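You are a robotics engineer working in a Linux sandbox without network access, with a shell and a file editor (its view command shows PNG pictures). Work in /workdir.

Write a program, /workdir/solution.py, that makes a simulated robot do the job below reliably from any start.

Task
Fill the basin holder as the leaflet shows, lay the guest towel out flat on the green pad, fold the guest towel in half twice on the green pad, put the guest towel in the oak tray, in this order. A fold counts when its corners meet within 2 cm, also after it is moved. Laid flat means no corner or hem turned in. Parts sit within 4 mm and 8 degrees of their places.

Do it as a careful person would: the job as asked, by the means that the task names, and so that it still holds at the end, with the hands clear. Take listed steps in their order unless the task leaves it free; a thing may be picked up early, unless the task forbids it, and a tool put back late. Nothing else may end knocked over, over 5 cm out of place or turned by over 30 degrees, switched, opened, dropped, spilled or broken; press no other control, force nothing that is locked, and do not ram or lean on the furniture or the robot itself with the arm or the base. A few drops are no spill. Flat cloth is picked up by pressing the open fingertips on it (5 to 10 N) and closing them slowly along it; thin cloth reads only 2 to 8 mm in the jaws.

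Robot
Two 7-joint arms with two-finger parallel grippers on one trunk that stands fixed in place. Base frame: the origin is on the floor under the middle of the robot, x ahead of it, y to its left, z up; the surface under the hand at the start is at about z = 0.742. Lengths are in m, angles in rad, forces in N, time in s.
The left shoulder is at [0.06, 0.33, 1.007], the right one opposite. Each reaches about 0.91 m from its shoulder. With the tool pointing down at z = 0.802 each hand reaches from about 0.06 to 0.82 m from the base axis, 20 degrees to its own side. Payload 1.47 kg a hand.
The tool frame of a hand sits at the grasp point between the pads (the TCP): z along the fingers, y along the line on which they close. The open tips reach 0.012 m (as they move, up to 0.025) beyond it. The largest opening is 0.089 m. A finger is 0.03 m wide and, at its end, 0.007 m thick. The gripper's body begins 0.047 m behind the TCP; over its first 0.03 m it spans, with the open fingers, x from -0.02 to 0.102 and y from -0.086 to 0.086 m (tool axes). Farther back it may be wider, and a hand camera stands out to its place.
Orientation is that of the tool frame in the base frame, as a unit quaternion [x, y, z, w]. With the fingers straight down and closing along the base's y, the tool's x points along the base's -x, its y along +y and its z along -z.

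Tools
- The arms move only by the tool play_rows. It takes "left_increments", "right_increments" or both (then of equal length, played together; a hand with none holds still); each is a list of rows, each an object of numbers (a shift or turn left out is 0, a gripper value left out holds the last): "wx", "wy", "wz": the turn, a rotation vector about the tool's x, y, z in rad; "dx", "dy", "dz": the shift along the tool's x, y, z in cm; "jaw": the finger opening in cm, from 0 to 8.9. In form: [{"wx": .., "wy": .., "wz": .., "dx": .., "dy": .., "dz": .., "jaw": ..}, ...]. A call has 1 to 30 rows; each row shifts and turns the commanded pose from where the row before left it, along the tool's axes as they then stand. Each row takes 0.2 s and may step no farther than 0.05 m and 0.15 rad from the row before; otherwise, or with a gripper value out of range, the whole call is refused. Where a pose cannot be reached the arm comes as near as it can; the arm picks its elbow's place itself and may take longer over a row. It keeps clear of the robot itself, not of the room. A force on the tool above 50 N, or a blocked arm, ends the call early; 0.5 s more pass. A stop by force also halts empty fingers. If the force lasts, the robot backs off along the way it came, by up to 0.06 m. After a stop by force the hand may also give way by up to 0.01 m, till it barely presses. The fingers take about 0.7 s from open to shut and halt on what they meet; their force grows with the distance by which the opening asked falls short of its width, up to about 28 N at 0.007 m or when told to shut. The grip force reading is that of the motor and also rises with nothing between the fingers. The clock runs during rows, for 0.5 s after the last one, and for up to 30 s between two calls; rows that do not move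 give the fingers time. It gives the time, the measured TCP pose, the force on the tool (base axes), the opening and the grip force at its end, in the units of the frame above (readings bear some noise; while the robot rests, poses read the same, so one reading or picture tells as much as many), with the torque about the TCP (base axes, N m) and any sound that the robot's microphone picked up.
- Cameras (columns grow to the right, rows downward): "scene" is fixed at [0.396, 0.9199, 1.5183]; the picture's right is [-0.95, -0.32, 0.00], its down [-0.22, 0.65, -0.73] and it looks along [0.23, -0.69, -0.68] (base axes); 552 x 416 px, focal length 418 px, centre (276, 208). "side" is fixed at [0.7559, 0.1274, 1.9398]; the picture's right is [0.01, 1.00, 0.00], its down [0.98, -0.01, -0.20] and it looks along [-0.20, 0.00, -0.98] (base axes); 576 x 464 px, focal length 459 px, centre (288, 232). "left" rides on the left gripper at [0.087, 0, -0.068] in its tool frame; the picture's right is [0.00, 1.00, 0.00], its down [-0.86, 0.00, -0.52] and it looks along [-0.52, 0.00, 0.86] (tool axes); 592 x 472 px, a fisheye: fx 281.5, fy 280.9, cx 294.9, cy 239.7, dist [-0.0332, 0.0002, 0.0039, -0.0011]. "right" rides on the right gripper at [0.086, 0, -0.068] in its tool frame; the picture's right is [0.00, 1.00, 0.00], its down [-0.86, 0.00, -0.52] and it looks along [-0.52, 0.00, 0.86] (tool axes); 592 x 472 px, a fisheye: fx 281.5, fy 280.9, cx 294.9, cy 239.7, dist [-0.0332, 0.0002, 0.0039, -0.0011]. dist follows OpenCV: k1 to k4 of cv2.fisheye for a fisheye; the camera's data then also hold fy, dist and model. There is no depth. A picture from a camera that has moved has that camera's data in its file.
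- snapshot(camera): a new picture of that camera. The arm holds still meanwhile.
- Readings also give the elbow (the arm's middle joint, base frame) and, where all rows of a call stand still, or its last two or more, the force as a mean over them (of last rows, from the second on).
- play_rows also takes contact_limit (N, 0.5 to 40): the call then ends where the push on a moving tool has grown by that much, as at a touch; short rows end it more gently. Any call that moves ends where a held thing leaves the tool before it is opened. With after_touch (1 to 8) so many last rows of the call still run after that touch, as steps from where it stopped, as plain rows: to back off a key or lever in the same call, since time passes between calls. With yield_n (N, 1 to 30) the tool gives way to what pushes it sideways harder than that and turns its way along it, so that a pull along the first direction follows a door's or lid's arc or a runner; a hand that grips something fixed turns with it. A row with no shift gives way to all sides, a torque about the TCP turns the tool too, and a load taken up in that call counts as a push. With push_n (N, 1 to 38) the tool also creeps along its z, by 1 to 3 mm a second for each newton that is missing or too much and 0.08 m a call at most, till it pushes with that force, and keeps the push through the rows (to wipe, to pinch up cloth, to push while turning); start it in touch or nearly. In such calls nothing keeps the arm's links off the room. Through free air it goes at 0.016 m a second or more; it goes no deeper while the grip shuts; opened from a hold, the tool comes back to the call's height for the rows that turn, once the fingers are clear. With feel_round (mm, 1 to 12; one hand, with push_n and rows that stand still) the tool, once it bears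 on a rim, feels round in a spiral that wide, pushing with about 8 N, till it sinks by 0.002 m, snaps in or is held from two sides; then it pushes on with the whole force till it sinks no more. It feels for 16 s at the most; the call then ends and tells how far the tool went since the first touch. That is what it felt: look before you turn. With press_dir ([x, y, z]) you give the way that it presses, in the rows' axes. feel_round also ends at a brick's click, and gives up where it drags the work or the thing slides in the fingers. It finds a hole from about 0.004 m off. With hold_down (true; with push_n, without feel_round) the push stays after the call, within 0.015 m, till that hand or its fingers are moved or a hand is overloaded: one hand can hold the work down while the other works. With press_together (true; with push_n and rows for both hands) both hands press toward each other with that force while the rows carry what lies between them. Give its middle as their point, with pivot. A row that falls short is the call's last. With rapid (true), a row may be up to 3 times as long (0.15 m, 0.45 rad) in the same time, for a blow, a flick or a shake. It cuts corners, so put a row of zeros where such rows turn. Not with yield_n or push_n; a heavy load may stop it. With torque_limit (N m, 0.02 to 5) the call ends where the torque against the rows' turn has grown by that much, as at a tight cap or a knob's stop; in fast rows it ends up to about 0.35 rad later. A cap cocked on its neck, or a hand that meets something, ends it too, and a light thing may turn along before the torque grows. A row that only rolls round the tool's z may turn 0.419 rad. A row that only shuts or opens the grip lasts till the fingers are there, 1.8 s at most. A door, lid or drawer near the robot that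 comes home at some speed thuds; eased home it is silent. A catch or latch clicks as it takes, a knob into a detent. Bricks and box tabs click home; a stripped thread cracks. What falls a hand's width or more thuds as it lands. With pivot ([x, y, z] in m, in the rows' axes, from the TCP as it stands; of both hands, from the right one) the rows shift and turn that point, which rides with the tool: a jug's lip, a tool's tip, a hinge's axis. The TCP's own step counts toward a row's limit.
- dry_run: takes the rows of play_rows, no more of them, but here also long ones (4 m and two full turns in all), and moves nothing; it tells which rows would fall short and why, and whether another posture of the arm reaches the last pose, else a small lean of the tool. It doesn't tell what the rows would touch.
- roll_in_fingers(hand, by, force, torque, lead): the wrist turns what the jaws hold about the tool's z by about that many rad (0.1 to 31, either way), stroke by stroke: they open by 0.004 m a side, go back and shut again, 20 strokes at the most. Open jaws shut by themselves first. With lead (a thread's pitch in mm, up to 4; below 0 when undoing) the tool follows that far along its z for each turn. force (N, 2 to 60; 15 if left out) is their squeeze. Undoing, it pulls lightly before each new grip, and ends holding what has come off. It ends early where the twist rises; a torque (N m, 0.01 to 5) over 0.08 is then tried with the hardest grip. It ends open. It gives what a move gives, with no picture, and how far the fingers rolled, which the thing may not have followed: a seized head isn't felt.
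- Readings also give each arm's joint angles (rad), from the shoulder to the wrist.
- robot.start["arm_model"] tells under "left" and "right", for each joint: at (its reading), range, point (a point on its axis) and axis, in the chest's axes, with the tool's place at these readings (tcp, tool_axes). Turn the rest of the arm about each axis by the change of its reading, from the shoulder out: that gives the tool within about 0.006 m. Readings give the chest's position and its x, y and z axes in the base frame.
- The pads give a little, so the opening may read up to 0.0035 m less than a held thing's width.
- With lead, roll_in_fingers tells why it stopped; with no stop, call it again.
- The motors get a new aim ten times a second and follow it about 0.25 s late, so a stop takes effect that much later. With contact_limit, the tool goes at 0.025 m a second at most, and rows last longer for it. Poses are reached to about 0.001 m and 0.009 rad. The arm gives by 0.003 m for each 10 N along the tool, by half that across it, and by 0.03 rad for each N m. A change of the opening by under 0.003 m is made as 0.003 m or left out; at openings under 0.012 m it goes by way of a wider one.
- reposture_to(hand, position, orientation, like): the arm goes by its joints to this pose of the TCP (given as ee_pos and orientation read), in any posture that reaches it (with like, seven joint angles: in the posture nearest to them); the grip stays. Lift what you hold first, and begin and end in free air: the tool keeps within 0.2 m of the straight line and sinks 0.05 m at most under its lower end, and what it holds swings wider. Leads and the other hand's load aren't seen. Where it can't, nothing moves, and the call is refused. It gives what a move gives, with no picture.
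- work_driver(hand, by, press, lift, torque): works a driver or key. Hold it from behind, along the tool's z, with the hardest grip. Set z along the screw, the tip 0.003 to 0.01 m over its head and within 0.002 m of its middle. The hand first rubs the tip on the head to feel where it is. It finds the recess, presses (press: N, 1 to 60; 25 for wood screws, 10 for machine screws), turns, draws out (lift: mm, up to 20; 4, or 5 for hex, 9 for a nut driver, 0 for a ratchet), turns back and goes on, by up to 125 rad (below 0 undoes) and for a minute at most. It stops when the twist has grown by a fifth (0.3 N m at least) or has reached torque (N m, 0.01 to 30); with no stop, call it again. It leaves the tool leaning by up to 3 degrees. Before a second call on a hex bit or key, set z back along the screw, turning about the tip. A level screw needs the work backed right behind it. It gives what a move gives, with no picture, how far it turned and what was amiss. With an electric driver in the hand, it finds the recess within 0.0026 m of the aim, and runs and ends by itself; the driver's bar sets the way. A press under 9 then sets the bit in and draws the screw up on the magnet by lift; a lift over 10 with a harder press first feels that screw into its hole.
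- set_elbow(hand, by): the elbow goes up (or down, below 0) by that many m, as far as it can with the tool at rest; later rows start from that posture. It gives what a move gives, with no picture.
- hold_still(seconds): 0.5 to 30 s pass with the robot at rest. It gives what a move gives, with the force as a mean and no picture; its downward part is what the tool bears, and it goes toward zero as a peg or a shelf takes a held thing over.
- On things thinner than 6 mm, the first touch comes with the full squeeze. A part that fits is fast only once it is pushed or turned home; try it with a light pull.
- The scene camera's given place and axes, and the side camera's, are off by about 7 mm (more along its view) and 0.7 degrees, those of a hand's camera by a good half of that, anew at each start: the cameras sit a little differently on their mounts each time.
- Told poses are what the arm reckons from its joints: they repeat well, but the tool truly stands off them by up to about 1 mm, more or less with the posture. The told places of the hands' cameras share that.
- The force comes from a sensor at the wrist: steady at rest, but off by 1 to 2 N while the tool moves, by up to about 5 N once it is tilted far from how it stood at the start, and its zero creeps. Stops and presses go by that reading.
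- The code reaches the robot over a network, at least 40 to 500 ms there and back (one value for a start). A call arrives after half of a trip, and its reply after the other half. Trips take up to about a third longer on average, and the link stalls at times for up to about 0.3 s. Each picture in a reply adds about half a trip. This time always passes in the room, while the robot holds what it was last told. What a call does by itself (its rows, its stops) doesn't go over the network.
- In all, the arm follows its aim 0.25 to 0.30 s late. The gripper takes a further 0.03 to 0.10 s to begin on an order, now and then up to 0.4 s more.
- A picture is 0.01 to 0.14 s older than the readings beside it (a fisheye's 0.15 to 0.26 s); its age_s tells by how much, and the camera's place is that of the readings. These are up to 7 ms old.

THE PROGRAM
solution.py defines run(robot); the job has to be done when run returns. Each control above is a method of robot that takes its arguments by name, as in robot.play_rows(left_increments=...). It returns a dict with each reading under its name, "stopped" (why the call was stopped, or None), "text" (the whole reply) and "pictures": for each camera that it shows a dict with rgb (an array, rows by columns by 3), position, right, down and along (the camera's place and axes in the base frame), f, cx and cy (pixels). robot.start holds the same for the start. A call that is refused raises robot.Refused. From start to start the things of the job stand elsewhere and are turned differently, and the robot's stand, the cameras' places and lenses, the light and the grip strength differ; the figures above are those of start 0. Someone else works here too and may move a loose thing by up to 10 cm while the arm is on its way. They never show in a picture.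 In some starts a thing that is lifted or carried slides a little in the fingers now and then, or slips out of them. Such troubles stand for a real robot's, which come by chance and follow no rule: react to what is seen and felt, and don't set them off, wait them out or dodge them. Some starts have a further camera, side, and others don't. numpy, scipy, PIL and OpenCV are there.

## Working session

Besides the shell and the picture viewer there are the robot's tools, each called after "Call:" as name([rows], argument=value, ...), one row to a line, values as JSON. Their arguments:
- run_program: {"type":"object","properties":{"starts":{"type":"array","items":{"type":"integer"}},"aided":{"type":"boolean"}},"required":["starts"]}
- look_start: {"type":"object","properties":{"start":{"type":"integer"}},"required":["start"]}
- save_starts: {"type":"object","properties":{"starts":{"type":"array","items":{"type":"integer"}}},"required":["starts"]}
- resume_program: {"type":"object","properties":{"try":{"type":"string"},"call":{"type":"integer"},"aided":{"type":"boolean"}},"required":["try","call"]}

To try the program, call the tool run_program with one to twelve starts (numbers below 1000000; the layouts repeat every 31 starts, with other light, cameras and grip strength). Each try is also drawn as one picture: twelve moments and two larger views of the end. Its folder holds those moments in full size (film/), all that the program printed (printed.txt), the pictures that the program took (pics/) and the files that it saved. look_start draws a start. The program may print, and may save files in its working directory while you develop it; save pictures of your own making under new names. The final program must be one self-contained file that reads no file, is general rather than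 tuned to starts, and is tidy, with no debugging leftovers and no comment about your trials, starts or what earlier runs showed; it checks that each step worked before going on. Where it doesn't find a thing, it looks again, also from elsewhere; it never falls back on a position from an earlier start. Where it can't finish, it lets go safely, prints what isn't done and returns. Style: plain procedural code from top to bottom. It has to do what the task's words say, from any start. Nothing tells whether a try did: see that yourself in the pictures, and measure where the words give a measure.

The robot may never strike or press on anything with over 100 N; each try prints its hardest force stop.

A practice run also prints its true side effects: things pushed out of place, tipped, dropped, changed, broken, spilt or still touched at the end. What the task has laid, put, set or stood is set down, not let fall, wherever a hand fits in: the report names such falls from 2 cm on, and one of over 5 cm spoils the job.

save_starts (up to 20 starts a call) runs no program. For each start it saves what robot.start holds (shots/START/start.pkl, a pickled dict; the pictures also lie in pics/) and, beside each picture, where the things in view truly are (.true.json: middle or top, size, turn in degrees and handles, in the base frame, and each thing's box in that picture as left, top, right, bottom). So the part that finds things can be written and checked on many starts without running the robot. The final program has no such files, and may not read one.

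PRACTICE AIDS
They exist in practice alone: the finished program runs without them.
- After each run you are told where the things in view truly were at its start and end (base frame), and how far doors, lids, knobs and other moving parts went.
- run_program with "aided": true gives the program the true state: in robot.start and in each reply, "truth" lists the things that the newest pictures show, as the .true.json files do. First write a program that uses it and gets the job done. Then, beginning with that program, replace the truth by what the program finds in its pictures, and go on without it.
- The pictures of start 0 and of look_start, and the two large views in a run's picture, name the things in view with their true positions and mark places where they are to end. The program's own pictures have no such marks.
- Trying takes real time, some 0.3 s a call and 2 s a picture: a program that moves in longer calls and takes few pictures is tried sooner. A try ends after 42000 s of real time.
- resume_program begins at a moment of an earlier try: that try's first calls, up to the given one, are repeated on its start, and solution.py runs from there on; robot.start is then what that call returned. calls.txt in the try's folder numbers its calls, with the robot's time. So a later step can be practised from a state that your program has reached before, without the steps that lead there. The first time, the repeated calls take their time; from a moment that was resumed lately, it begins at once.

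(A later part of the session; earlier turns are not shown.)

Call:
run_program(starts=[1,3,10,16,19,26,11,0,5,20,18,14], aided=true)

```text
start 1: the program ran to its end; ended at 48 s after 23 calls; force stops 0; side effects: none; picture: runs/029_start1/film.png
truly, at the start (base frame, m): basin holder middle [0.63, 0.32, 0.755], turned 174.0 degrees; toothbrush tube middle [0.857, 0.379, 0.79], turned -126.0 degrees; tooth beaker middle [0.556, 0.471, 0.783], turned -85.0 degrees; mouthwash bottle middle [0.7, 0.47, 0.782], turned -135.0 degrees; hand cream bottle middle [0.476, 0.45, 0.782], turned -165.0 degrees; wrapped soap middle [0.637, 0.478, 0.762], turned 85.0 degrees; guest towel middle [0.626, -0.018, 0.764], its own corners [[0.511, -0.042, 0.745], [0.615, -0.096, 0.745], [0.759, -0.117, 0.745], [0.531, -0.035, 0.787]], 26% lying open; green pad top [0.678, 0.0, 0.742], turned -90.0 degrees; towel tray top [0.638, -0.39, 0.746], turned -90.0 degrees; oak tray middle [0.638, -0.39, 0.754], turned -90.0 degrees
truly, at the end (base frame, m): basin holder middle [0.63, 0.32, 0.755], turned 174.0 degrees; toothbrush tube middle [0.857, 0.379, 0.79], turned -126.0 degrees; tooth beaker middle [0.556, 0.471, 0.783], turned -85.0 degrees; mouthwash bottle middle [0.7, 0.47, 0.782], turned -135.0 degrees; hand cream bottle middle [0.476, 0.45, 0.782], turned -165.0 degrees; wrapped soap middle [0.637, 0.478, 0.762], turned 85.0 degrees; guest towel middle [0.626, -0.018, 0.764], its own corners [[0.511, -0.042, 0.745], [0.615, -0.096, 0.745], [0.759, -0.117, 0.745], [0.531, -0.035, 0.787]], 26% lying open; green pad top [0.678, 0.0, 0.742], turned -90.0 degrees; towel tray top [0.638, -0.39, 0.746], turned -90.0 degrees; oak tray middle [0.638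, -0.39, 0.754], turned -90.0 degrees; basin set leaflet middle [1.002, 0.482, 0.873], turned -91.0 degrees
Stopping, as a move was cut short: stopped in row 1 (left hand): the force on the tool changed by as much as was asked; the commanded pose now lies on the row's line, as far along as the tool got

start 3: the program ran to its end; ended at 307 s after 178 calls; force stops 0; side effects: none; picture: runs/029_start3/film.png
truly, at the start (base frame, m): basin holder middle [0.633, 0.54, 0.755], turned -75.0 degrees; toothbrush tube middle [0.741, 0.345, 0.79], turned -95.0 degrees; tooth beaker middle [0.805, 0.382, 0.783], turned -81.0 degrees; mouthwash bottle middle [0.481, 0.598, 0.782], turned -58.0 degrees; hand cream bottle middle [0.493, 0.514, 0.782], turned 172.0 degrees; wrapped soap middle [0.494, 0.384, 0.762], turned 156.0 degrees; guest towel middle [0.576, 0.003, 0.764], its own corners [[0.483, -0.06, 0.745], [0.587, -0.071, 0.749], [0.727, -0.05, 0.749], [0.512, -0.042, 0.802]], 26% lying open; green pad top [0.628, 0.05, 0.742], turned -90.0 degrees; towel tray top [0.588, -0.34, 0.746], turned -90.0 degrees; oak tray middle [0.588, -0.34, 0.754], turned -90.0 degrees
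truly, at the end (base frame, m): basin holder middle [0.62, 0.53, 0.755], turned -76.0 degrees; toothbrush tube middle [0.597, 0.63, 0.798], turned -82.0 degrees; tooth beaker middle [0.608, 0.58, 0.791], turned -7.0 degrees; mouthwash bottle middle [0.621, 0.528, 0.789], turned -139.0 degrees; hand cream bottle middle [0.633, 0.481, 0.789], turned -128.0 degrees; wrapped soap middle [0.644, 0.436, 0.77], turned -76.0 degrees; guest towel middle [0.576, 0.003, 0.764], its own corners [[0.483, -0.06, 0.745], [0.587, -0.071, 0.749], [0.727, -0.05, 0.749], [0.512, -0.042, 0.802]], 26% lying open; green pad top [0.628, 0.05, 0.742], turned -90.0 degrees; towel tray top [0.588, -0.34, 0.746], turned -90.0 degrees; oak tray middle [0.588, -0.34, 0.754], turned -90.0 degrees
holder done

start 10: the program ran to its end; ended at 315 s after 176 calls; force stops 0; side effects: none; picture: runs/029_start10/film.png
truly, at the start (base frame, m): basin holder middle [0.439, 0.308, 0.755], turned -3.0 degrees; toothbrush tube middle [0.507, 0.462, 0.79], turned -79.0 degrees; tooth beaker middle [0.827, 0.197, 0.783], turned 120.0 degrees; mouthwash bottle middle [0.449, 0.441, 0.782], turned 173.0 degrees; hand cream bottle middle [0.639, 0.365, 0.782], turned 60.0 degrees; wrapped soap middle [0.724, 0.322, 0.762], turned 157.0 degrees; guest towel middle [0.541, -0.029, 0.764], its own corners [[0.429, -0.046, 0.745], [0.526, -0.105, 0.746], [0.68, -0.124, 0.745], [0.447, -0.042, 0.789]], 25% lying open; green pad top [0.528, 0.0, 0.742], turned -90.0 degrees; towel tray top [0.488, -0.39, 0.746], turned -90.0 degrees; oak tray middle [0.488, -0.39, 0.754], turned -90.0 degrees
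truly, at the end (base frame, m): basin holder middle [0.44, 0.33, 0.755], turned -2.0 degrees; toothbrush tube middle [0.338, 0.333, 0.798], turned -93.0 degrees; tooth beaker middle [0.388, 0.332, 0.791], turned -23.0 degrees; mouthwash bottle middle [0.443, 0.329, 0.789], turned 158.0 degrees; hand cream bottle middle [0.49, 0.328, 0.789], turned 35.0 degrees; wrapped soap middle [0.536, 0.325, 0.77], turned 178.0 degrees; guest towel middle [0.541, -0.029, 0.764], its own corners [[0.429, -0.046, 0.745], [0.526, -0.105, 0.746], [0.68, -0.124, 0.745], [0.447, -0.042, 0.789]], 25% lying open; green pad top [0.528, 0.0, 0.742], turned -90.0 degrees; towel tray top [0.488, -0.39, 0.746], turned -90.0 degrees; oak tray middle [0.488, -0.39, 0.754], turned -90.0 degrees
holder done

start 16: the program ran to its end; ended at 471 s after 259 calls; force stops 0; side effects: none; picture: runs/029_start16/film.png
truly, at the start (base frame, m): basin holder middle [0.487, 0.376, 0.755], turned 169.0 degrees; toothbrush tube middle [0.742, 0.298, 0.79], turned -118.0 degrees; tooth beaker middle [0.516, 0.526, 0.783], turned 95.0 degrees; mouthwash bottle middle [0.663, 0.332, 0.782], turned -37.0 degrees; hand cream bottle middle [0.7, 0.453, 0.782], turned -178.0 degrees; wrapped soap middle [0.732, 0.384, 0.762], turned 84.0 degrees; guest towel middle [0.595, -0.053, 0.765], its own corners [[0.478, -0.033, 0.745], [0.563, -0.124, 0.745], [0.707, -0.17, 0.745], [0.496, -0.054, 0.779]], 26% lying open; green pad top [0.578, 0.0, 0.742], turned -90.0 degrees; towel tray top [0.538, -0.39, 0.746], turned -90.0 degrees; oak tray middle [0.538, -0.39, 0.754], turned -90.0 degrees
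truly, at the end (base frame, m): basin holder middle [0.481, 0.357, 0.755], turned 164.0 degrees; toothbrush tube middle [0.581, 0.329, 0.798], turned -47.0 degrees; tooth beaker middle [0.531, 0.343, 0.791], turned -167.0 degrees; mouthwash bottle middle [0.478, 0.358, 0.789], turned 131.0 degrees; hand cream bottle middle [0.434, 0.371, 0.789], turned -73.0 degrees; wrapped soap middle [0.389, 0.384, 0.77], turned -17.0 degrees; guest towel middle [0.595, -0.053, 0.765], its own corners [[0.478, -0.033, 0.745], [0.563, -0.124, 0.745], [0.707, -0.17, 0.745], [0.496, -0.054, 0.779]], 26% lying open; green pad top [0.578, 0.0, 0.742], turned -90.0 degrees; towel tray top [0.538, -0.39, 0.746], turned -90.0 degrees; oak tray middle [0.538, -0.39, 0.754], turned -90.0 degrees
Trying again, as a move was cut short: stopped in row 4 (left hand): the held thing left the tool; the commanded pose is now the measured one
Trying again, as a move was cut short: stopped in row 9 (left hand): the held thing left the tool; the commanded pose is now the measured one
Trying again, as a move was cut short: stopped in row 5 (left hand): the held thing left the tool; the commanded pose is now the measured one
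holder done

start 19: the program ran to its end; ended at 48 s after 23 calls; force stops 0; side effects: none; picture: runs/029_start19/film.png
truly, at the start (base frame, m): basin holder middle [0.633, 0.42, 0.755], turned 95.0 degrees; toothbrush tube middle [0.669, 0.208, 0.79], turned -112.0 degrees; tooth beaker middle [0.462, 0.415, 0.783], turned 83.0 degrees; mouthwash bottle middle [0.781, 0.233, 0.782], turned -68.0 degrees; hand cream bottle middle [0.616, 0.199, 0.782], turned -146.0 degrees; wrapped soap middle [0.724, 0.232, 0.762], turned 175.0 degrees; guest towel middle [0.604, -0.027, 0.764], its own corners [[0.491, -0.037, 0.745], [0.589, -0.102, 0.745], [0.704, -0.155, 0.745], [0.519, -0.04, 0.809]], 26% lying open; green pad top [0.628, -0.1, 0.742], turned -90.0 degrees; towel tray top [0.588, -0.49, 0.746], turned -90.0 degrees
truly, at the end (base frame, m): basin holder middle [0.633, 0.42, 0.755], turned 95.0 degrees; toothbrush tube middle [0.669, 0.208, 0.79], turned -112.0 degrees; tooth beaker middle [0.462, 0.415, 0.783], turned 83.0 degrees; mouthwash bottle middle [0.781, 0.233, 0.782], turned -68.0 degrees; hand cream bottle middle [0.616, 0.199, 0.782], turned -146.0 degrees; wrapped soap middle [0.724, 0.232, 0.762], turned 175.0 degrees; guest towel middle [0.604, -0.027, 0.764], its own corners [[0.491, -0.037, 0.745], [0.589, -0.102, 0.745], [0.704, -0.155, 0.745], [0.519, -0.04, 0.809]], 26% lying open; green pad top [0.628, -0.1, 0.742], turned -90.0 degrees; towel tray top [0.588, -0.49, 0.746], turned -90.0 degrees; oak tray middle [0.588, -0.49, 0.754], turned -90.0 degrees; basin set leaflet middle [0.959, 0.437, 0.873], turned -90.0 degrees
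Stopping, as a move was cut short: stopped in row 1 (left hand): the force on the tool changed by as much as was asked; the commanded pose now lies on the row's line, as far along as the tool got

start 26: the program ran to its end; ended at 335 s after 204 calls; force stops 0; side effects: none; picture: runs/029_start26/film.png
truly, at the start (base frame, m): basin holder middle [0.576, 0.256, 0.755], turned 4.0 degrees; toothbrush tube middle [0.691, 0.353, 0.79], turned -60.0 degrees; tooth beaker middle [0.613, 0.443, 0.783], turned 42.0 degrees; mouthwash bottle middle [0.769, 0.254, 0.782], turned 46.0 degrees; hand cream bottle middle [0.596, 0.351, 0.782], turned -32.0 degrees; wrapped soap middle [0.831, 0.374, 0.762], turned 86.0 degrees; guest towel middle [0.665, -0.075, 0.764], its own corners [[0.568, -0.132, 0.745], [0.661, -0.153, 0.751], [0.811, -0.154, 0.747], [0.582, -0.107, 0.798]], 27% lying open; green pad top [0.678, -0.05, 0.742], turned -90.0 degrees; towel tray top [0.638, -0.44, 0.746], turned -90.0 degrees; oak tray middle [0.638, -0.44, 0.754], turned -90.0 degrees
truly, at the end (base frame, m): basin holder middle [0.579, 0.276, 0.755], turned 1.0 degrees; toothbrush tube middle [0.476, 0.273, 0.798], turned -75.0 degrees; tooth beaker middle [0.527, 0.275, 0.791], turned 12.0 degrees; mouthwash bottle middle [0.581, 0.275, 0.789], turned -53.0 degrees; hand cream bottle middle [0.629, 0.276, 0.789], turned -106.0 degrees; wrapped soap middle [0.675, 0.278, 0.77], turned -179.0 degrees; guest towel middle [0.665, -0.075, 0.764], its own corners [[0.568, -0.132, 0.745], [0.661, -0.153, 0.751], [0.811, -0.154, 0.747], [0.582, -0.107, 0.798]], 27% lying open; green pad top [0.678, -0.05, 0.742], turned -90.0 degrees; towel tray top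 [0.638, -0.44, 0.746], turned -90.0 degrees; oak tray middle [0.638, -0.44, 0.754], turned -90.0 degrees
holder done

start 11: the program ran to its end; ended at 426 s after 202 calls; force stops 0; side effects: none; picture: runs/029_start11/film.png
truly, at the start (base frame, m): basin holder middle [0.504, 0.355, 0.755], turned -174.0 degrees; toothbrush tube middle [0.718, 0.491, 0.79], turned -90.0 degrees; tooth beaker middle [0.518, 0.509, 0.783], turned 89.0 degrees; mouthwash bottle middle [0.617, 0.542, 0.782], turned -160.0 degrees; hand cream bottle middle [0.449, 0.499, 0.782], turned 149.0 degrees; wrapped soap middle [0.672, 0.343, 0.762], turned 22.0 degrees; guest towel middle [0.594, 0.037, 0.765], its own corners [[0.483, 0.002, 0.745], [0.587, -0.043, 0.745], [0.739, -0.045, 0.745], [0.503, 0.016, 0.791]], 25% lying open; green pad top [0.578, 0.05, 0.742], turned -90.0 degrees; towel tray top [0.538, -0.34, 0.746], turned -90.0 degrees
truly, at the end (base frame, m): basin holder middle [0.504, 0.355, 0.755], turned -174.0 degrees; toothbrush tube middle [0.607, 0.366, 0.798], turned 166.0 degrees; tooth beaker middle [0.568, 0.571, 0.766], turned -37.0 degrees; mouthwash bottle middle [0.571, 0.245, 0.784], turned -100.0 degrees; hand cream bottle middle [0.449, 0.499, 0.782], turned 149.0 degrees; wrapped soap middle [0.672, 0.343, 0.762], turned 22.0 degrees; guest towel middle [0.594, 0.037, 0.765], its own corners [[0.483, 0.002, 0.745], [0.587, -0.043, 0.745], [0.739, -0.045, 0.745], [0.503, 0.016, 0.791]], 25% lying open; green pad top [0.578, 0.05, 0.742], turned -90.0 degrees; towel tray top [0.538, -0.34, 0.746], turned -90.0 degrees; oak tray middle [0.538, -0.34, 0.754], turned -90.0 degrees; basin set leaflet middle [0.895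, 0.535, 0.873], turned -74.0 degrees
Trying again, as a move was cut short: out of reach
Trying again, as a move was cut short: out of reach
Trying again, as a move was cut short: out of reach
Trying again, as a move was cut short: out of reach
Trying again, as a move was cut short: out of reach
Trying again, as a move was cut short: out of reach
Trying again, as a move was cut short: out of reach
Trying again, as a move was cut short: out of reach
Trying again, as a move was cut short: out of reach
Trying again, as a move was cut short: out of reach
Trying again, as a move was cut short: out of reach
Trying again, as a move was cut short: out of reach
Trying again, as a move was cut short: out of reach
Trying again, as a move was cut short: out of reach
Trying again, as a move was cut short: out of reach
Trying again, as a move was cut short: out of reach
Stopping, as not all parts could be put in the holder

start 0: the program ran to its end; ended at 484 s after 246 calls; force stops 0; side effects: none; picture: runs/029_start0/film.png
truly, at the start (base frame, m): basin holder middle [0.518, 0.32, 0.757], turned -7.0 degrees; toothbrush tube middle [0.695, 0.483, 0.79], turned -123.0 degrees; tooth beaker middle [0.389, 0.453, 0.783], turned 157.0 degrees; mouthwash bottle middle [0.704, 0.383, 0.782], turned -61.0 degrees; hand cream bottle middle [0.625, 0.579, 0.782], turned -63.0 degrees; wrapped soap middle [0.485, 0.554, 0.762], turned 132.0 degrees; guest towel middle [0.539, -0.01, 0.763], its own corners [[0.43, 0.007, 0.745], [0.505, -0.079, 0.746], [0.63, -0.158, 0.748], [0.448, 0.001, 0.804]], 26% lying open; green pad top [0.578, 0.05, 0.742], turned -90.0 degrees; towel tray top [0.538, -0.34, 0.746], turned -90.0 degrees; oak tray middle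 [0.538, -0.34, 0.754], turned -90.0 degrees
truly, at the end (base frame, m): basin holder middle [0.515, 0.321, 0.757], turned -7.0 degrees; toothbrush tube middle [0.414, 0.334, 0.799], turned -76.0 degrees; tooth beaker middle [0.464, 0.329, 0.792], turned 96.0 degrees; mouthwash bottle middle [0.518, 0.321, 0.791], turned -60.0 degrees; hand cream bottle middle [0.566, 0.316, 0.791], turned -63.0 degrees; wrapped soap middle [0.611, 0.309, 0.772], turned 173.0 degrees; guest towel middle [0.539, -0.01, 0.763], its own corners [[0.43, 0.007, 0.745], [0.505, -0.079, 0.746], [0.63, -0.158, 0.748], [0.448, 0.001, 0.804]], 26% lying open; green pad top [0.578, 0.05, 0.742], turned -90.0 degrees; towel tray top [0.538, -0.34, 0.746], turned -90.0 degrees; oak tray middle [0.538, -0.34, 0.754], turned -90.0 degrees
Trying again, as a move was cut short: stopped in row 6 (left hand): the held thing left the tool; the commanded pose is now the measured one
Trying again, as a move was cut short: stopped in row 6 (left hand): the held thing left the tool; the commanded pose is now the measured one
Trying again, as a move was cut short: stopped in row 5 (left hand): the held thing left the tool; the commanded pose is now the measured one
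Trying again, as a move was cut short: stopped in row 5 (left hand): the held thing left the tool; the commanded pose is now the measured one
holder done

start 5: the program ran to its end; ended at 308 s after 180 calls; force stops 0; side effects: none; picture: runs/029_start5/film.png
truly, at the start (base frame, m): basin holder middle [0.614, 0.315, 0.757], turned -107.0 degrees; toothbrush tube middle [0.745, 0.398, 0.79], turned -115.0 degrees; tooth beaker middle [0.471, 0.467, 0.783], turned 91.0 degrees; mouthwash bottle middle [0.785, 0.525, 0.782], turned 133.0 degrees; hand cream bottle middle [0.499, 0.555, 0.782], turned 148.0 degrees; wrapped soap middle [0.578, 0.498, 0.762], turned -104.0 degrees; guest towel middle [0.673, 0.01, 0.764], its own corners [[0.566, 0.026, 0.745], [0.638, -0.059, 0.747], [0.787, -0.114, 0.745], [0.582, 0.019, 0.803]], 26% lying open; green pad top [0.628, 0.05, 0.742], turned -90.0 degrees; towel tray top [0.588, -0.34, 0.746], turned -90.0 degrees; oak tray middle [0.588, -0.34, 0.754], turned -90.0 degrees
truly, at the end (base frame, m): basin holder middle [0.614, 0.315, 0.757], turned -108.0 degrees; toothbrush tube middle [0.645, 0.414, 0.798], turned -132.0 degrees; tooth beaker middle [0.63, 0.365, 0.792], turned 1.0 degrees; mouthwash bottle middle [0.614, 0.314, 0.791], turned -166.0 degrees; hand cream bottle middle [0.6, 0.268, 0.792], turned 79.0 degrees; wrapped soap middle [0.586, 0.224, 0.774], turned -107.0 degrees; guest towel middle [0.673, 0.01, 0.764], its own corners [[0.566, 0.026, 0.745], [0.638, -0.059, 0.747], [0.787, -0.114, 0.745], [0.582, 0.019, 0.803]], 26% lying open; green pad top [0.628, 0.05, 0.742], turned -90.0 degrees; towel tray top [0.588, -0.34, 0.746], turned -90.0 degrees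; oak tray middle [0.588, -0.34, 0.754], turned -90.0 degrees
holder done

start 20: the program ran to its end; ended at 336 s after 176 calls; force stops 0; side effects: none; picture: runs/029_start20/film.png
truly, at the start (base frame, m): basin holder middle [0.598, 0.315, 0.757], turned 15.0 degrees; toothbrush tube middle [0.638, 0.453, 0.79], turned -104.0 degrees; tooth beaker middle [0.692, 0.595, 0.783], turned 15.0 degrees; mouthwash bottle middle [0.517, 0.599, 0.782], turned -99.0 degrees; hand cream bottle middle [0.561, 0.465, 0.782], turned 51.0 degrees; wrapped soap middle [0.71, 0.483, 0.762], turned 104.0 degrees; guest towel middle [0.72, 0.039, 0.766], its own corners [[0.606, 0.024, 0.745], [0.708, -0.039, 0.746], [0.875, -0.02, 0.752], [0.627, 0.03, 0.809]], 23% lying open; green pad top [0.678, 0.05, 0.742], turned -90.0 degrees; towel tray top [0.638, -0.34, 0.746], turned -90.0 degrees; oak tray middle [0.638, -0.34, 0.754], turned -90.0 degrees
truly, at the end (base frame, m): basin holder middle [0.595, 0.312, 0.757], turned 13.0 degrees; toothbrush tube middle [0.495, 0.29, 0.8], turned -115.0 degrees; tooth beaker middle [0.545, 0.302, 0.793], turned -17.0 degrees; mouthwash bottle middle [0.597, 0.315, 0.791], turned 88.0 degrees; hand cream bottle middle [0.645, 0.326, 0.791], turned 18.0 degrees; wrapped soap middle [0.69, 0.335, 0.772], turned -168.0 degrees; guest towel middle [0.72, 0.039, 0.766], its own corners [[0.606, 0.024, 0.745], [0.708, -0.039, 0.746], [0.875, -0.02, 0.752], [0.627, 0.03, 0.809]], 23% lying open; green pad top [0.678, 0.05, 0.742], turned -90.0 degrees; towel tray top [0.638, -0.34, 0.746], turned -90.0 degrees; oak tray middle [0.638, -0.34, 0.754], turned -90.0 degrees
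holder done

start 18: the program ran to its end; ended at 381 s after 201 calls; force stops 0; side effects: none; picture: runs/029_start18/film.png
truly, at the start (base frame, m): basin holder middle [0.591, 0.255, 0.756], turned 12.0 degrees; toothbrush tube middle [0.772, 0.254, 0.79], turned -96.0 degrees; tooth beaker middle [0.635, 0.411, 0.783], turned -116.0 degrees; mouthwash bottle middle [0.923, 0.13, 0.782], turned 163.0 degrees; hand cream bottle middle [0.487, 0.401, 0.782], turned 160.0 degrees; wrapped soap middle [0.832, 0.309, 0.762], turned -28.0 degrees; guest towel middle [0.637, -0.066, 0.765], its own corners [[0.518, -0.054, 0.745], [0.61, -0.137, 0.745], [0.759, -0.183, 0.745], [0.541, -0.064, 0.789]], 27% lying open; green pad top [0.628, -0.05, 0.742], turned -90.0 degrees; towel tray top [0.588, -0.44, 0.746], turned -90.0 degrees; oak tray middle [0.588, -0.44, 0.754], turned -90.0 degrees
truly, at the end (base frame, m): basin holder middle [0.591, 0.255, 0.756], turned 12.0 degrees; toothbrush tube middle [0.491, 0.235, 0.799], turned -22.0 degrees; tooth beaker middle [0.541, 0.245, 0.792], turned -145.0 degrees; mouthwash bottle middle [0.594, 0.257, 0.791], turned -152.0 degrees; hand cream bottle middle [0.64, 0.267, 0.79], turned 147.0 degrees; wrapped soap middle [0.685, 0.275, 0.771], turned -168.0 degrees; guest towel middle [0.637, -0.066, 0.765], its own corners [[0.518, -0.054, 0.745], [0.61, -0.137, 0.745], [0.759, -0.183, 0.745], [0.541, -0.064, 0.789]], 27% lying open; green pad top [0.628, -0.05, 0.742], turned -90.0 degrees; towel tray top [0.588, -0.44, 0.746], turned -90.0 degrees; oak tray middle [0.588, -0.44, 0.754], turned -90.0 degrees
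holder done

start 14: the program ran to its end; ended at 735 s after 401 calls; force stops 0; side effects: none; picture: runs/029_start14/film.png
truly, at the start (base frame, m): basin holder middle [0.524, 0.283, 0.756], turned 17.0 degrees; toothbrush tube middle [0.598, 0.434, 0.79], turned -110.0 degrees; tooth beaker middle [0.443, 0.404, 0.783], turned -18.0 degrees; mouthwash bottle middle [0.72, 0.471, 0.782], turned 160.0 degrees; hand cream bottle middle [0.548, 0.451, 0.782], turned 150.0 degrees; wrapped soap middle [0.749, 0.351, 0.762], turned 179.0 degrees; guest towel middle [0.67, -0.004, 0.764], its own corners [[0.558, -0.017, 0.745], [0.662, -0.081, 0.746], [0.81, -0.112, 0.745], [0.582, -0.01, 0.805]], 26% lying open; green pad top [0.628, 0.0, 0.742], turned -90.0 degrees; towel tray top [0.588, -0.39, 0.746], turned -90.0 degrees; oak tray middle [0.588, -0.39, 0.754], turned -90.0 degrees
truly, at the end (base frame, m): basin holder middle [0.529, 0.227, 0.757], turned 4.0 degrees; toothbrush tube middle [0.427, 0.22, 0.8], turned -154.0 degrees; tooth beaker middle [0.477, 0.224, 0.793], turned -63.0 degrees; mouthwash bottle middle [0.532, 0.228, 0.791], turned 49.0 degrees; hand cream bottle middle [0.579, 0.23, 0.791], turned 120.0 degrees; wrapped soap middle [0.585, 0.17, 0.751], turned -175.0 degrees; guest towel middle [0.67, -0.004, 0.764], its own corners [[0.558, -0.017, 0.745], [0.662, -0.081, 0.746], [0.81, -0.112, 0.745], [0.582, -0.01, 0.805]], 26% lying open; green pad top [0.628, 0.0, 0.742], turned -90.0 degrees; towel tray top [0.588, -0.39, 0.746], turned -90.0 degrees; oak tray middle [0.588, -0.39, 0.754], turned -90.0 degrees
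Trying again, as the mouthwash bottle slid down in the fingers
Trying again, as a move was cut short: stopped in row 4 (left hand): the held thing left the tool; the commanded pose is now the measured one
Trying again, as the wrapped soap was not found
Trying again, as the wrapped soap was not found
Trying again, as the wrapped soap was not found
Trying again, as the wrapped soap was not found
Trying again, as the wrapped soap was not found
Trying again, as the wrapped soap was not found
Trying again, as the wrapped soap was not found
Trying again, as the wrapped soap was not found
Trying again, as the wrapped soap was not found
Trying again, as the wrapped soap was not found
Stopping, as not all parts could be put in the holder
```

```bash
cd /workdir; for s in 1 19; do echo == $s; tail -7 runs/029_start$s/log.txt | cut -c1-220; tail -6 runs/029_start$s/joints.txt | cut -c1-110; done; echo == 11; grep -v "locate\|seated?" runs/029_start11/log.txt | sed -n 1,48p | cut -c1-260
```

```text
== 1
[24/115 c15] locate hand cream bottle (array([0.474, 0.45 , 0.74 ]), np.False_) [(np.float64(0.76), 0), (np.float64(0.76), 0), (np.float64(0.75), 0)]
[24/119 c15] locate wrapped soap (array([0.636, 0.479, 0.74 ]), np.False_) [(np.float64(0.83), 0), (np.float64(0.48), 1), (np.float64(0.42), 1)]
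[24/119 c15] stock ERR tube[-1, 1, 0] beak[-1, 1, -1] blue[-2, 0, -1] pink[-2, 0, -1] soap[-1, 1, 0] yaw2.0 hold[-2, 0, 1] yaw-0.3
[35/152 c17] track wrapped soap [-0.001 -0.001  0.   ] 0.81
[35/153 c17] LAY wrapped soap holder [0.575 0.411 0.749] -0.11
[43/176 c20]    ! play_rows stopped in row 1 (left hand): the force on the tool changed by as much as was asked; the commanded pose now lies on the row's line, as far along as th
[43/176 c20] FAILED a move was cut short: stopped in row 1 (left hand): the force on the tool changed by as much as was asked; the commanded pose now lies on the row's line, as far along as the tool got
18 play_rows l [0.63,0.46,0.88] [1.07,1.15,-1.21,1.84,-0.27,0.79,1.85] e1.11 r [0.45,-0.42,1.02] [-0.02,-0.26,
19 play_rows l [0.63,0.46,0.82] [1.02,1.26,-1.12,1.81,-0.23,0.75,1.93] e1.07 r [0.45,-0.42,1.02] [-0.02,-0.26,
20 play_rows l [0.63,0.46,0.79] [1.0,1.31,-1.09,1.78,-0.22,0.74,1.96] e1.06 r [0.45,-0.42,1.02] [-0.02,-0.26,-
21 play_rows l [0.63,0.46,0.79] [1.0,1.31,-1.09,1.78,-0.22,0.74,1.96] e1.06 r [0.45,-0.42,1.02] [-0.02,-0.26,-
22 play_rows l [0.63,0.45,0.93] [1.11,1.08,-1.28,1.85,-0.3,0.82,1.78] e1.13 r [0.45,-0.42,1.02] [-0.02,-0.26,-
23 reposture_to l [0.64,0.46,0.94] [0.23,0.53,-0.08,1.76,-1.23,1.35,2.26] e1.23 r [0.45,-0.42,1.02] [-0.02,-0.
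== 19
[24/119 c15] locate hand cream bottle (array([0.615, 0.2  , 0.74 ]), np.False_) [(np.float64(0.76), 0), (np.float64(0.76), 0), (np.float64(0.76), 0)]
[24/121 c15] locate wrapped soap (array([0.722, 0.233, 0.74 ]), np.False_) [(np.float64(0.82), 0), (np.float64(0.5), 1), (np.float64(0.47), 1)]
[24/121 c15] stock ERR tube[-1, 1, 0] beak[-2, 2, -1] blue[-1, 1, -1] pink[-1, 1, -1] soap[-2, 1, 0] yaw-0.7 hold[-1, 1, 2] yaw-0.2
[35/152 c17] track toothbrush tube [-0.002 -0.001  0.   ] 0.85
[35/153 c17] LAY toothbrush tube holder [0.566 0.365 0.75 ] 1.66
[42/174 c20]    ! play_rows stopped in row 1 (left hand): the force on the tool changed by as much as was asked; the commanded pose now lies on the row's line, as far along as th
[42/174 c20] FAILED a move was cut short: stopped in row 1 (left hand): the force on the tool changed by as much as was asked; the commanded pose now lies on the row's line, as far along as the tool got
18 play_rows l [0.65,0.2,0.88] [1.62,1.23,-1.38,2.22,-0.45,-0.01,1.84] e1.10 r [0.45,-0.52,1.02] [-0.03,-0.16,
19 play_rows l [0.65,0.2,0.86] [1.6,1.3,-1.34,2.2,-0.41,-0.03,1.88] e1.07 r [0.45,-0.52,1.02] [-0.03,-0.16,-0.
20 play_rows l [0.65,0.2,0.83] [1.59,1.35,-1.3,2.19,-0.38,-0.04,1.91] e1.06 r [0.45,-0.52,1.02] [-0.03,-0.16,-
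21 play_rows l [0.65,0.2,0.83] [1.59,1.36,-1.3,2.19,-0.38,-0.04,1.91] e1.06 r [0.45,-0.52,1.02] [-0.03,-0.16,-
22 play_rows l [0.65,0.2,0.93] [1.66,1.11,-1.45,2.23,-0.44,0.04,1.72] e1.13 r [0.45,-0.52,1.02] [-0.03,-0.16,-
23 reposture_to l [0.65,0.2,0.94] [0.49,0.29,-0.02,2.11,-1.74,0.92,2.36] e1.27 r [0.45,-0.52,1.02] [-0.03,-0.1
== 11
[25/101 c15] calibrated [579.0, 50.2, 1.0, -3.2, 1.2, 1.8, -4.2, 3.4, 3.4, 2.0, 2.8, -1.2, 8.6, 4.5, 3.1] [49, 199, 186, 196, 98, 111, 171, 168, 109] 0.14062520070865048
[25/122 c15] stock ERR tube[1, 0, 0] beak[1, 1, -1] blue[1, 1, -1] pink[1, 1, -1] soap[1, 1, 0] yaw-1.9 hold[1, 0, 1] yaw0.1
[37/156 c17] track tooth beaker [ 0.    -0.002  0.   ] 0.9
[37/163 c17] LAY tooth beaker near [0.543 0.538 0.768] 1.05
[61/257 c24]    ! play_rows stopped in row 9 (left hand): the force on the tool changed by as much as was asked; the commanded pose now lies on the row's line, as far along as th
[73/304 c33] track basin holder [-0. -0.  0.] 0.98
[73/308 c33] stock ERR tube[0, 0, 0] beak[1, 0, 2] tilt89 foot0.733 blue[0, 0, -1] pink[0, 1, -1] soap[0, 1, 0] yaw-1.1 hold[1, 0, 2] yaw0.1
[73/308 c33] plan toothbrush tube [(array([0.718, 0.491, 0.82 ]), np.float64(0.26), np.float64(0.0)), (array([0.607, 0.366, 0.831]), np.float64(-1.57), np.float64(0.0))]
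[81/333 c35] track toothbrush tube [ 0.    -0.001  0.   ] 0.84
[87/356 c40] gripped 0.0188 ERR tube[1, 0, 0] tilt0 foot0.74
[87/356 c40] carry at 0.047 0.015
[94/395 c43] track basin holder [-0.001 -0.    -0.001] 0.96
[94/395 c43] aim ERR hold[0, 0, 1] tilt0 foot0.74 yaw0.2
[99/417 c45]    ! play_rows stopped in row 12 (left hand): the force on the tool changed by as much as was asked; the commanded pose now lies on the row's line, as far along as t
[99/420 c46] pushed -0.0019 ERR tube[0, -1, 0] tilt0 foot0.748
[105/441 c51] released ERR tube[-1, 0, 2] tilt0 foot0.748
[105/441 c51] track basin holder [ 0.  0. -0.] 0.95
[105/443 c51] plan mouthwash bottle [(array([0.617, 0.542, 0.8  ]), np.float64(-0.52), np.float64(0.0)), (array([0.572, 0.244, 0.802]), np.float64(0.52), np.float64(0.0))]
[110/458 c53] track mouthwash bottle [-0.    -0.001  0.   ] 0.74
[116/478 c58] gripped 0.0300 ERR blue[1, -1, -1] tilt0 foot0.74
[116/478 c58] carry at 0.122 0.013
[128/529 c62]    ! play_rows stopped in row 10 (left hand): the force on the tool changed by as much as was asked; the commanded pose now lies on the row's line, as far along as t
[141/577 c72] track basin holder [0.001 0.    0.001] 0.95
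[141/580 c72] stock ERR tube[0, 0, 2] beak[1, 1, 2] tilt89 foot0.733 blue[0, -1, -1] pink[0, 0, -1] soap[1, 1, 0] yaw-1.1 hold[1, 0, 1] yaw0.1
[141/580 c72] plan tooth beaker [(array([0.581, 0.593, 0.777]), np.float64(1.05), np.float64(-0.5)), (array([0.654, 0.5  , 0.807]), np.float64(-1.05), np.float64(1.07))]
[149/602 c73]    ! play_rows left hand out of reach, approached as far as the arm can: row 16 (row 16: the arm is stretched; short by 0.019 m and 0.122 rad)
[149/602 c73] TROUBLE a move was cut short: out of reach
[161/645 c81] track basin holder [-0.  0.  0.] 0.95
[161/648 c81] stock ERR tube[0, 0, 2] beak[1, 0, 2] tilt89 foot0.733 blue[0, -1, -1] pink[0, 0, -1] soap[0, 1, 0] yaw-0.5 hold[1, 0, 1] yaw0.1
[161/648 c81] plan tooth beaker [(array([0.581, 0.592, 0.777]), np.float64(1.05), np.float64(-0.5)), (array([0.654, 0.5  , 0.807]), np.float64(-1.05), np.float64(1.07))]
[168/668 c82]    ! play_rows left hand out of reach, approached as far as the arm can: row 16 (row 16: the arm is stretched; short by 0.018 m and 0.122 rad)
[168/668 c82] TROUBLE a move was cut short: out of reach
[178/702 c89] track basin holder [ 0. -0.  0.] 0.94
[178/705 c89] stock ERR tube[0, 0, 2] beak[1, 0, 2] tilt89 foot0.733 blue[0, 0, -1] pink[1, 0, -1] soap[1, 1, 0] yaw-0.4 hold[1, 0, 1] yaw0.1
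[178/705 c89] plan tooth beaker [(array([0.581, 0.593, 0.777]), np.float64(1.05), np.float64(-0.5)), (array([0.654, 0.5  , 0.807]), np.float64(-1.05), np.float64(1.07))]
[186/727 c90]    ! play_rows left hand out of reach, approached as far as the arm can: row 16 (row 16: the arm is stretched; short by 0.02 m and 0.14 rad)
[186/727 c90] TROUBLE a move was cut short: out of reach
[197/769 c98] track basin holder [-0.  0. -0.] 0.95
[197/772 c98] stock ERR tube[0, 0, 2] beak[1, 1, 2] tilt89 foot0.733 blue[0, 0, -1] pink[0, 0, -1] soap[0, 1, 0] yaw-0.9 hold[1, 0, 1] yaw0.0
[197/772 c98] plan tooth beaker [(array([0.581, 0.593, 0.777]), np.float64(1.05), np.float64(-0.5)), (array([0.654, 0.5  , 0.807]), np.float64(-1.05), np.float64(1.07))]
[205/795 c99]    ! play_rows left hand out of reach, approached as far as the arm can: row 16 (row 16: the arm is stretched; short by 0.018 m and 0.122 rad)
[205/795 c99] TROUBLE a move was cut short: out of reach
[215/830 c106] track basin holder [ 0. -0. -0.] 0.95
[215/833 c106] stock ERR tube[0, 0, 2] beak[1, 0, 2] tilt89 foot0.733 blue[0, -1, -1] pink[1, 0, -1] soap[1, 1, 0] yaw-0.6 hold[1, 0, 1] yaw0.0
[215/833 c106] plan tooth beaker [(array([0.581, 0.592, 0.777]), np.float64(1.06), np.float64(-0.5)), (array([0.654, 0.5  , 0.807]), np.float64(-1.05), np.float64(1.07))]
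[222/855 c107]    ! play_rows left hand out of reach, approached as far as the arm can: row 16 (row 16: the arm is stretched; short by 0.02 m and 0.14 rad)
[222/855 c107] TROUBLE a move was cut short: out of reach
[234/897 c115] track basin holder [-0.  0. -0.] 0.94
```

```bash
cd /workdir; grep -v "locate [tmh]\|seated?\|track\|aim ERR\|pushed\|released\|gripped\|carry at" runs/029_start14/log.txt | sed -n 1,70p | cut -c1-230
```

```text
[25/91 c15] calibrated [628.3, 0.1, 2.1, 0.4, 2.6, 9.5, 0.0, 3.0, -6.1, -1.4, -2.3, -10.8, -3.8, 2.1, 2.5] [26, 179, 137, 151, 87, 111, 179, 126, 64] 0.12518648788870423
[25/94 c15] locate basin holder (array([0.524, 0.284, 0.742]), np.False_) [(np.float64(0.95), 0), (np.float64(0.58), 0), (np.float64(0.48), 0)]
[25/110 c15] locate wrapped soap (array([0.75 , 0.351, 0.74 ]), np.False_) [(np.float64(0.88), 0), (np.float64(0.47), 1), (np.float64(0.41), 1)]
[25/110 c15] stock ERR tube[0, 1, 0] beak[0, 1, -1] blue[1, 0, -1] pink[1, 1, -1] soap[1, 0, 0] yaw-1.1 hold[0, 1, 1] yaw0.5
[36/142 c17] locate wrapped soap (array([0.749, 0.351, 0.74 ]), np.False_) [(np.float64(0.82), 0), (np.float64(0.82), 0), (np.float64(0.69), 0)]
[36/142 c17] LAY wrapped soap holder [0.566 0.208 0.751] 0.3
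[44/167 c20]    ! play_rows the left forearm leant on something, up to 4 N
[55/217 c24]    ! play_rows stopped in row 9 (left hand): the force on the tool changed by as much as was asked; the commanded pose now lies on the row's line, as far along as th
[59/230 c27] slide [ 0.006 -0.019] 0.21320588435922697 [0.627 0.316 0.771]
[71/276 c35] slid ERR hold[2, -1, 0] tilt1 foot0.74 yaw0.4
[80/316 c42] locate wrapped soap (array([0.572, 0.186, 0.751]), np.True_) [(np.float64(0.5), 1), (np.float64(0.49), 1), (np.float64(0.49), 1)]
[80/316 c42] stock ERR tube[0, 0, 0] beak[0, 0, -1] blue[1, 1, -1] pink[1, 1, -1] soap? tilt90 foot0.742 hold[0, 0, 0] yaw0.1
[96/370 c49] locate wrapped soap (array([0.756, 0.022, 0.742]), np.False_) [(np.float64(0.45), 0), (np.float64(0.45), 0), (np.float64(0.44), 0)]
[96/370 c49] stock ERR tube[0, 0, 0] beak[0, 0, -1] blue[1, 0, -1] pink[0, 1, -1] soap? tilt90 foot0.742 hold[0, 0, 0] yaw0.1
[110/421 c55] locate wrapped soap (array([0.551, 0.203, 0.751]), np.True_) [(np.float64(0.47), 1), (np.float64(0.43), 1), (np.float64(0.4), 1)]
[110/421 c55] stock ERR tube[0, 0, 0] beak[0, 0, -1] blue[1, 0, -1] pink[1, 0, -1] soap? tilt90 foot0.742 hold[0, 0, 0] yaw0.1
[110/422 c55] plan toothbrush tube [(array([0.598, 0.434, 0.82 ]), np.float64(0.26), np.float64(0.0)), (array([0.431, 0.236, 0.831]), np.float64(-0.26), np.float64(0.0))]
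[139/525 c67]    ! play_rows stopped in row 12 (left hand): the force on the tool changed by as much as was asked; the commanded pose now lies on the row's line, as far along as t
[145/551 c73] plan tooth beaker [(array([0.437, 0.418, 0.812]), np.float64(0.26), np.float64(0.0)), (array([0.48 , 0.251, 0.822]), np.float64(-0.26), np.float64(0.0))]
[164/623 c85] locate basin holder (array([0.529, 0.264, 0.744]), np.False_) [(np.float64(0.64), 0), (np.float64(0.55), 0), (np.float64(0.4), 0)]
[169/648 c87]    ! play_rows stopped in row 11 (left hand): the force on the tool changed by as much as was asked; the commanded pose now lies on the row's line, as far along as t
[176/673 c93] plan mouthwash bottle [(array([0.721, 0.471, 0.8  ]), np.float64(0.26), np.float64(0.0)), (array([0.531, 0.267, 0.811]), np.float64(0.26), np.float64(0.0))]
[192/734 c102] TROUBLE the mouthwash bottle slid down in the fingers
[193/740 c103]    ! play_rows stopped in row 4 (left hand): the held thing left the tool; the commanded pose is now the measured one
[193/740 c103] TROUBLE a move was cut short: stopped in row 4 (left hand): the held thing left the tool; the commanded pose is now the measured one
[202/773 c110] locate basin holder (array([0.529, 0.227, 0.742]), np.False_) [(np.float64(0.94), 0), (np.float64(0.62), 0), (np.float64(0.34), 0)]
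[202/775 c110] locate wrapped soap (array([0.762, 0.011, 0.742]), np.False_) [(np.float64(0.48), 0), (np.float64(0.46), 0), (np.float64(0.44), 0)]
[202/775 c110] stock ERR tube[0, 0, 1] beak[1, -1, 0] blue[0, -1, 0] tilt90 foot0.74 pink[1, 1, -1] soap? tilt90 foot0.742 hold[0, 0, 0] yaw0.1
[214/819 c116] locate wrapped soap (array([0.758, 0.018, 0.742]), np.False_) [(np.float64(0.43), 0), (np.float64(0.42), 0), (np.float64(0.42), 0)]
[214/819 c116] stock ERR tube[0, 0, 1] beak[1, -1, 0] blue[0, -1, 0] tilt90 foot0.74 pink[0, 1, -1] soap? tilt90 foot0.742 hold[0, 0, 0] yaw0.1
[226/864 c122] locate wrapped soap (array([0.765, 0.013, 0.742]), np.False_) [(np.float64(0.41), 0), (np.float64(0.41), 0), (np.float64(0.41), 0)]
[226/864 c122] stock ERR tube[0, 0, 1] beak[1, 0, 0] blue[0, 0, 0] tilt90 foot0.74 pink[0, 1, -1] soap? tilt90 foot0.742 hold[0, 0, 0] yaw0.1
[226/864 c122] plan mouthwash bottle [(array([0.552, 0.332, 0.769]), np.float64(1.1), np.float64(0.2)), (array([0.519, 0.085, 0.771]), np.float64(1.32), np.float64(0.2))]
[253/957 c133]    ! play_rows stopped in row 10 (left hand): the force on the tool changed by as much as was asked; the commanded pose now lies on the row's line, as far along as t
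[266/1002 c142] locate wrapped soap (array([0.758, 0.025, 0.742]), np.False_) [(np.float64(0.5), 0), (np.float64(0.5), 0), (np.float64(0.47), 0)]
[266/1002 c142] stock ERR tube[0, 0, 1] beak[1, -1, 0] blue[-1, -6, 0] tilt90 foot0.741 pink[0, 0, -1] soap? tilt90 foot0.742 hold[0, 0, 0] yaw0.1
[280/1047 c149] locate wrapped soap (array([0.758, 0.025, 0.742]), np.False_) [(np.float64(0.48), 0), (np.float64(0.47), 0), (np.float64(0.47), 0)]
[280/1047 c149] stock ERR tube[0, 0, 1] beak[1, -1, 0] blue[0, -1, 0] tilt90 foot0.741 pink[0, 1, -1] soap? tilt90 foot0.742 hold[0, 0, 0] yaw0.1
[291/1085 c155] locate wrapped soap (array([0.758, 0.024, 0.742]), np.False_) [(np.float64(0.47), 0), (np.float64(0.47), 0), (np.float64(0.4), 0)]
[291/1085 c155] stock ERR tube[0, 0, 1] beak[0, 0, 0] blue[0, -1, 0] tilt90 foot0.741 pink[0, 0, -1] soap? tilt90 foot0.742 hold[0, 0, 0] yaw0.1
[291/1085 c155] plan mouthwash bottle [(array([0.527, 0.109, 0.772]), np.float64(-1.83), np.float64(0.8)), (array([0.667, 0.367, 0.805]), np.float64(2.36), np.float64(-0.77))]
[322/1191 c167]    ! play_rows stopped in row 10 (left hand): the force on the tool changed by as much as was asked; the commanded pose now lies on the row's line, as far along as t
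[336/1240 c176] locate wrapped soap (array([0.565, 0.144, 0.751]), np.True_) [(np.float64(0.45), 1), (np.float64(0.43), 1), (np.float64(0.41), 1)]
[336/1240 c176] stock ERR tube[0, 0, 1] beak[1, -1, 0] blue[0, 0, -1] pink[0, 1, -1] soap? tilt90 foot0.742 hold[0, 0, 0] yaw0.1
[347/1279 c182] locate wrapped soap (array([0.657, 0.237, 0.742]), np.False_) [(np.float64(0.35), 0), (np.float64(0.32), 0), (np.float64(0.32), 0)]
[347/1279 c182] stock ERR tube[0, 0, 1] beak[1, -1, 0] blue[0, 0, -1] pink[0, 1, -1] soap? tilt90 foot0.742 hold[0, 0, 0] yaw0.1
[359/1319 c188] locate wrapped soap (array([0.756, 0.028, 0.742]), np.False_) [(np.float64(0.44), 0), (np.float64(0.43), 0), (np.float64(0.4), 0)]
[359/1319 c188] stock ERR tube[0, 0, 1] beak[1, 0, 0] blue[0, 0, -1] pink[0, 1, -1] soap? tilt90 foot0.742 hold[0, 0, 0] yaw0.1
[359/1320 c188] plan mouthwash bottle [(array([0.678, 0.357, 0.8  ]), np.float64(0.0), np.float64(0.0)), (array([0.531, 0.228, 0.811]), np.float64(0.0), np.float64(0.0))]
[387/1413 c201]    ! play_rows stopped in row 12 (left hand): the force on the tool changed by as much as was asked; the commanded pose now lies on the row's line, as far along as t
[394/1435 c207] plan hand cream bottle [(array([0.548, 0.452, 0.8  ]), np.float64(0.26), np.float64(0.0)), (array([0.579, 0.231, 0.811]), np.float64(-0.26), np.float64(0.0))]
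[418/1520 c221]    ! play_rows stopped in row 11 (left hand): the force on the tool changed by as much as was asked; the commanded pose now lies on the row's line, as far along as t
[425/1542 c227] TROUBLE the wrapped soap was not found
[435/1575 c234] locate wrapped soap (array([0.564, 0.145, 0.751]), np.True_) [(np.float64(0.48), 1), (np.float64(0.47), 1), (np.float64(0.47), 1)]
[435/1575 c234] stock ERR tube[0, 0, 1] beak[1, -1, 0] blue[-1, -1, 1] pink[0, 1, 1] soap? tilt90 foot0.742 hold[0, 0, 0] yaw0.1
[445/1609 c240] locate wrapped soap (array([0.756, 0.025, 0.742]), np.False_) [(np.float64(0.49), 0), (np.float64(0.45), 0), (np.float64(0.44), 0)]
[445/1609 c240] stock ERR tube[0, 0, 1] beak[1, -1, 0] blue[-1, -1, 1] pink[0, 1, 1] soap? tilt90 foot0.742 hold[0, 0, 0] yaw0.1
[455/1641 c246] locate wrapped soap (array([0.565, 0.144, 0.751]), np.True_) [(np.float64(0.44), 1), (np.float64(0.44), 1), (np.float64(0.43), 1)]
[455/1641 c246] stock ERR tube[0, 0, 1] beak[1, 0, 0] blue[-1, -1, 1] pink[0, 1, 1] soap? tilt90 foot0.742 hold[0, 0, 0] yaw0.1
[455/1641 c246] TROUBLE the wrapped soap was not found
[468/1682 c253] locate wrapped soap (array([0.767, 0.013, 0.742]), np.False_) [(np.float64(0.47), 0), (np.float64(0.46), 0), (np.float64(0.43), 0)]
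[468/1682 c253] stock ERR tube[0, 0, 1] beak[1, 0, 0] blue[-1, -1, 1] pink[0, 1, 1] soap? tilt90 foot0.742 hold[0, 0, 0] yaw0.1
[479/1717 c259] locate wrapped soap (array([0.757, 0.026, 0.742]), np.False_) [(np.float64(0.44), 0), (np.float64(0.43), 0), (np.float64(0.42), 0)]
[479/1717 c259] stock ERR tube[0, 0, 1] beak[1, 0, 0] blue[-1, -1, 1] pink[0, 1, 1] soap? tilt90 foot0.742 hold[0, 0, 0] yaw0.0
[489/1753 c265] locate wrapped soap (array([0.587, 0.171, 0.751]), np.True_) [(np.float64(0.42), 1), (np.float64(0.42), 1), (np.float64(0.41), 1)]
[489/1753 c265] stock ERR tube[0, 0, 1] beak[1, 0, 0] blue[-1, -1, 1] pink[0, 1, 1] soap? tilt90 foot0.742 hold[0, 0, 0] yaw0.0
[489/1753 c265] TROUBLE the wrapped soap was not found
[502/1794 c272] locate wrapped soap (array([0.548, 0.168, 0.751]), np.True_) [(np.float64(0.48), 1), (np.float64(0.44), 1), (np.float64(0.43), 1)]
[502/1794 c272] stock ERR tube[0, 0, 1] beak[1, -1, 0] blue[-1, -1, 1] pink[0, 1, 1] soap? tilt90 foot0.742 hold[0, 0, 0] yaw0.1
[513/1826 c278] locate wrapped soap (array([0.756, 0.024, 0.742]), np.False_) [(np.float64(0.5), 0), (np.float64(0.45), 0), (np.float64(0.44), 0)]
```

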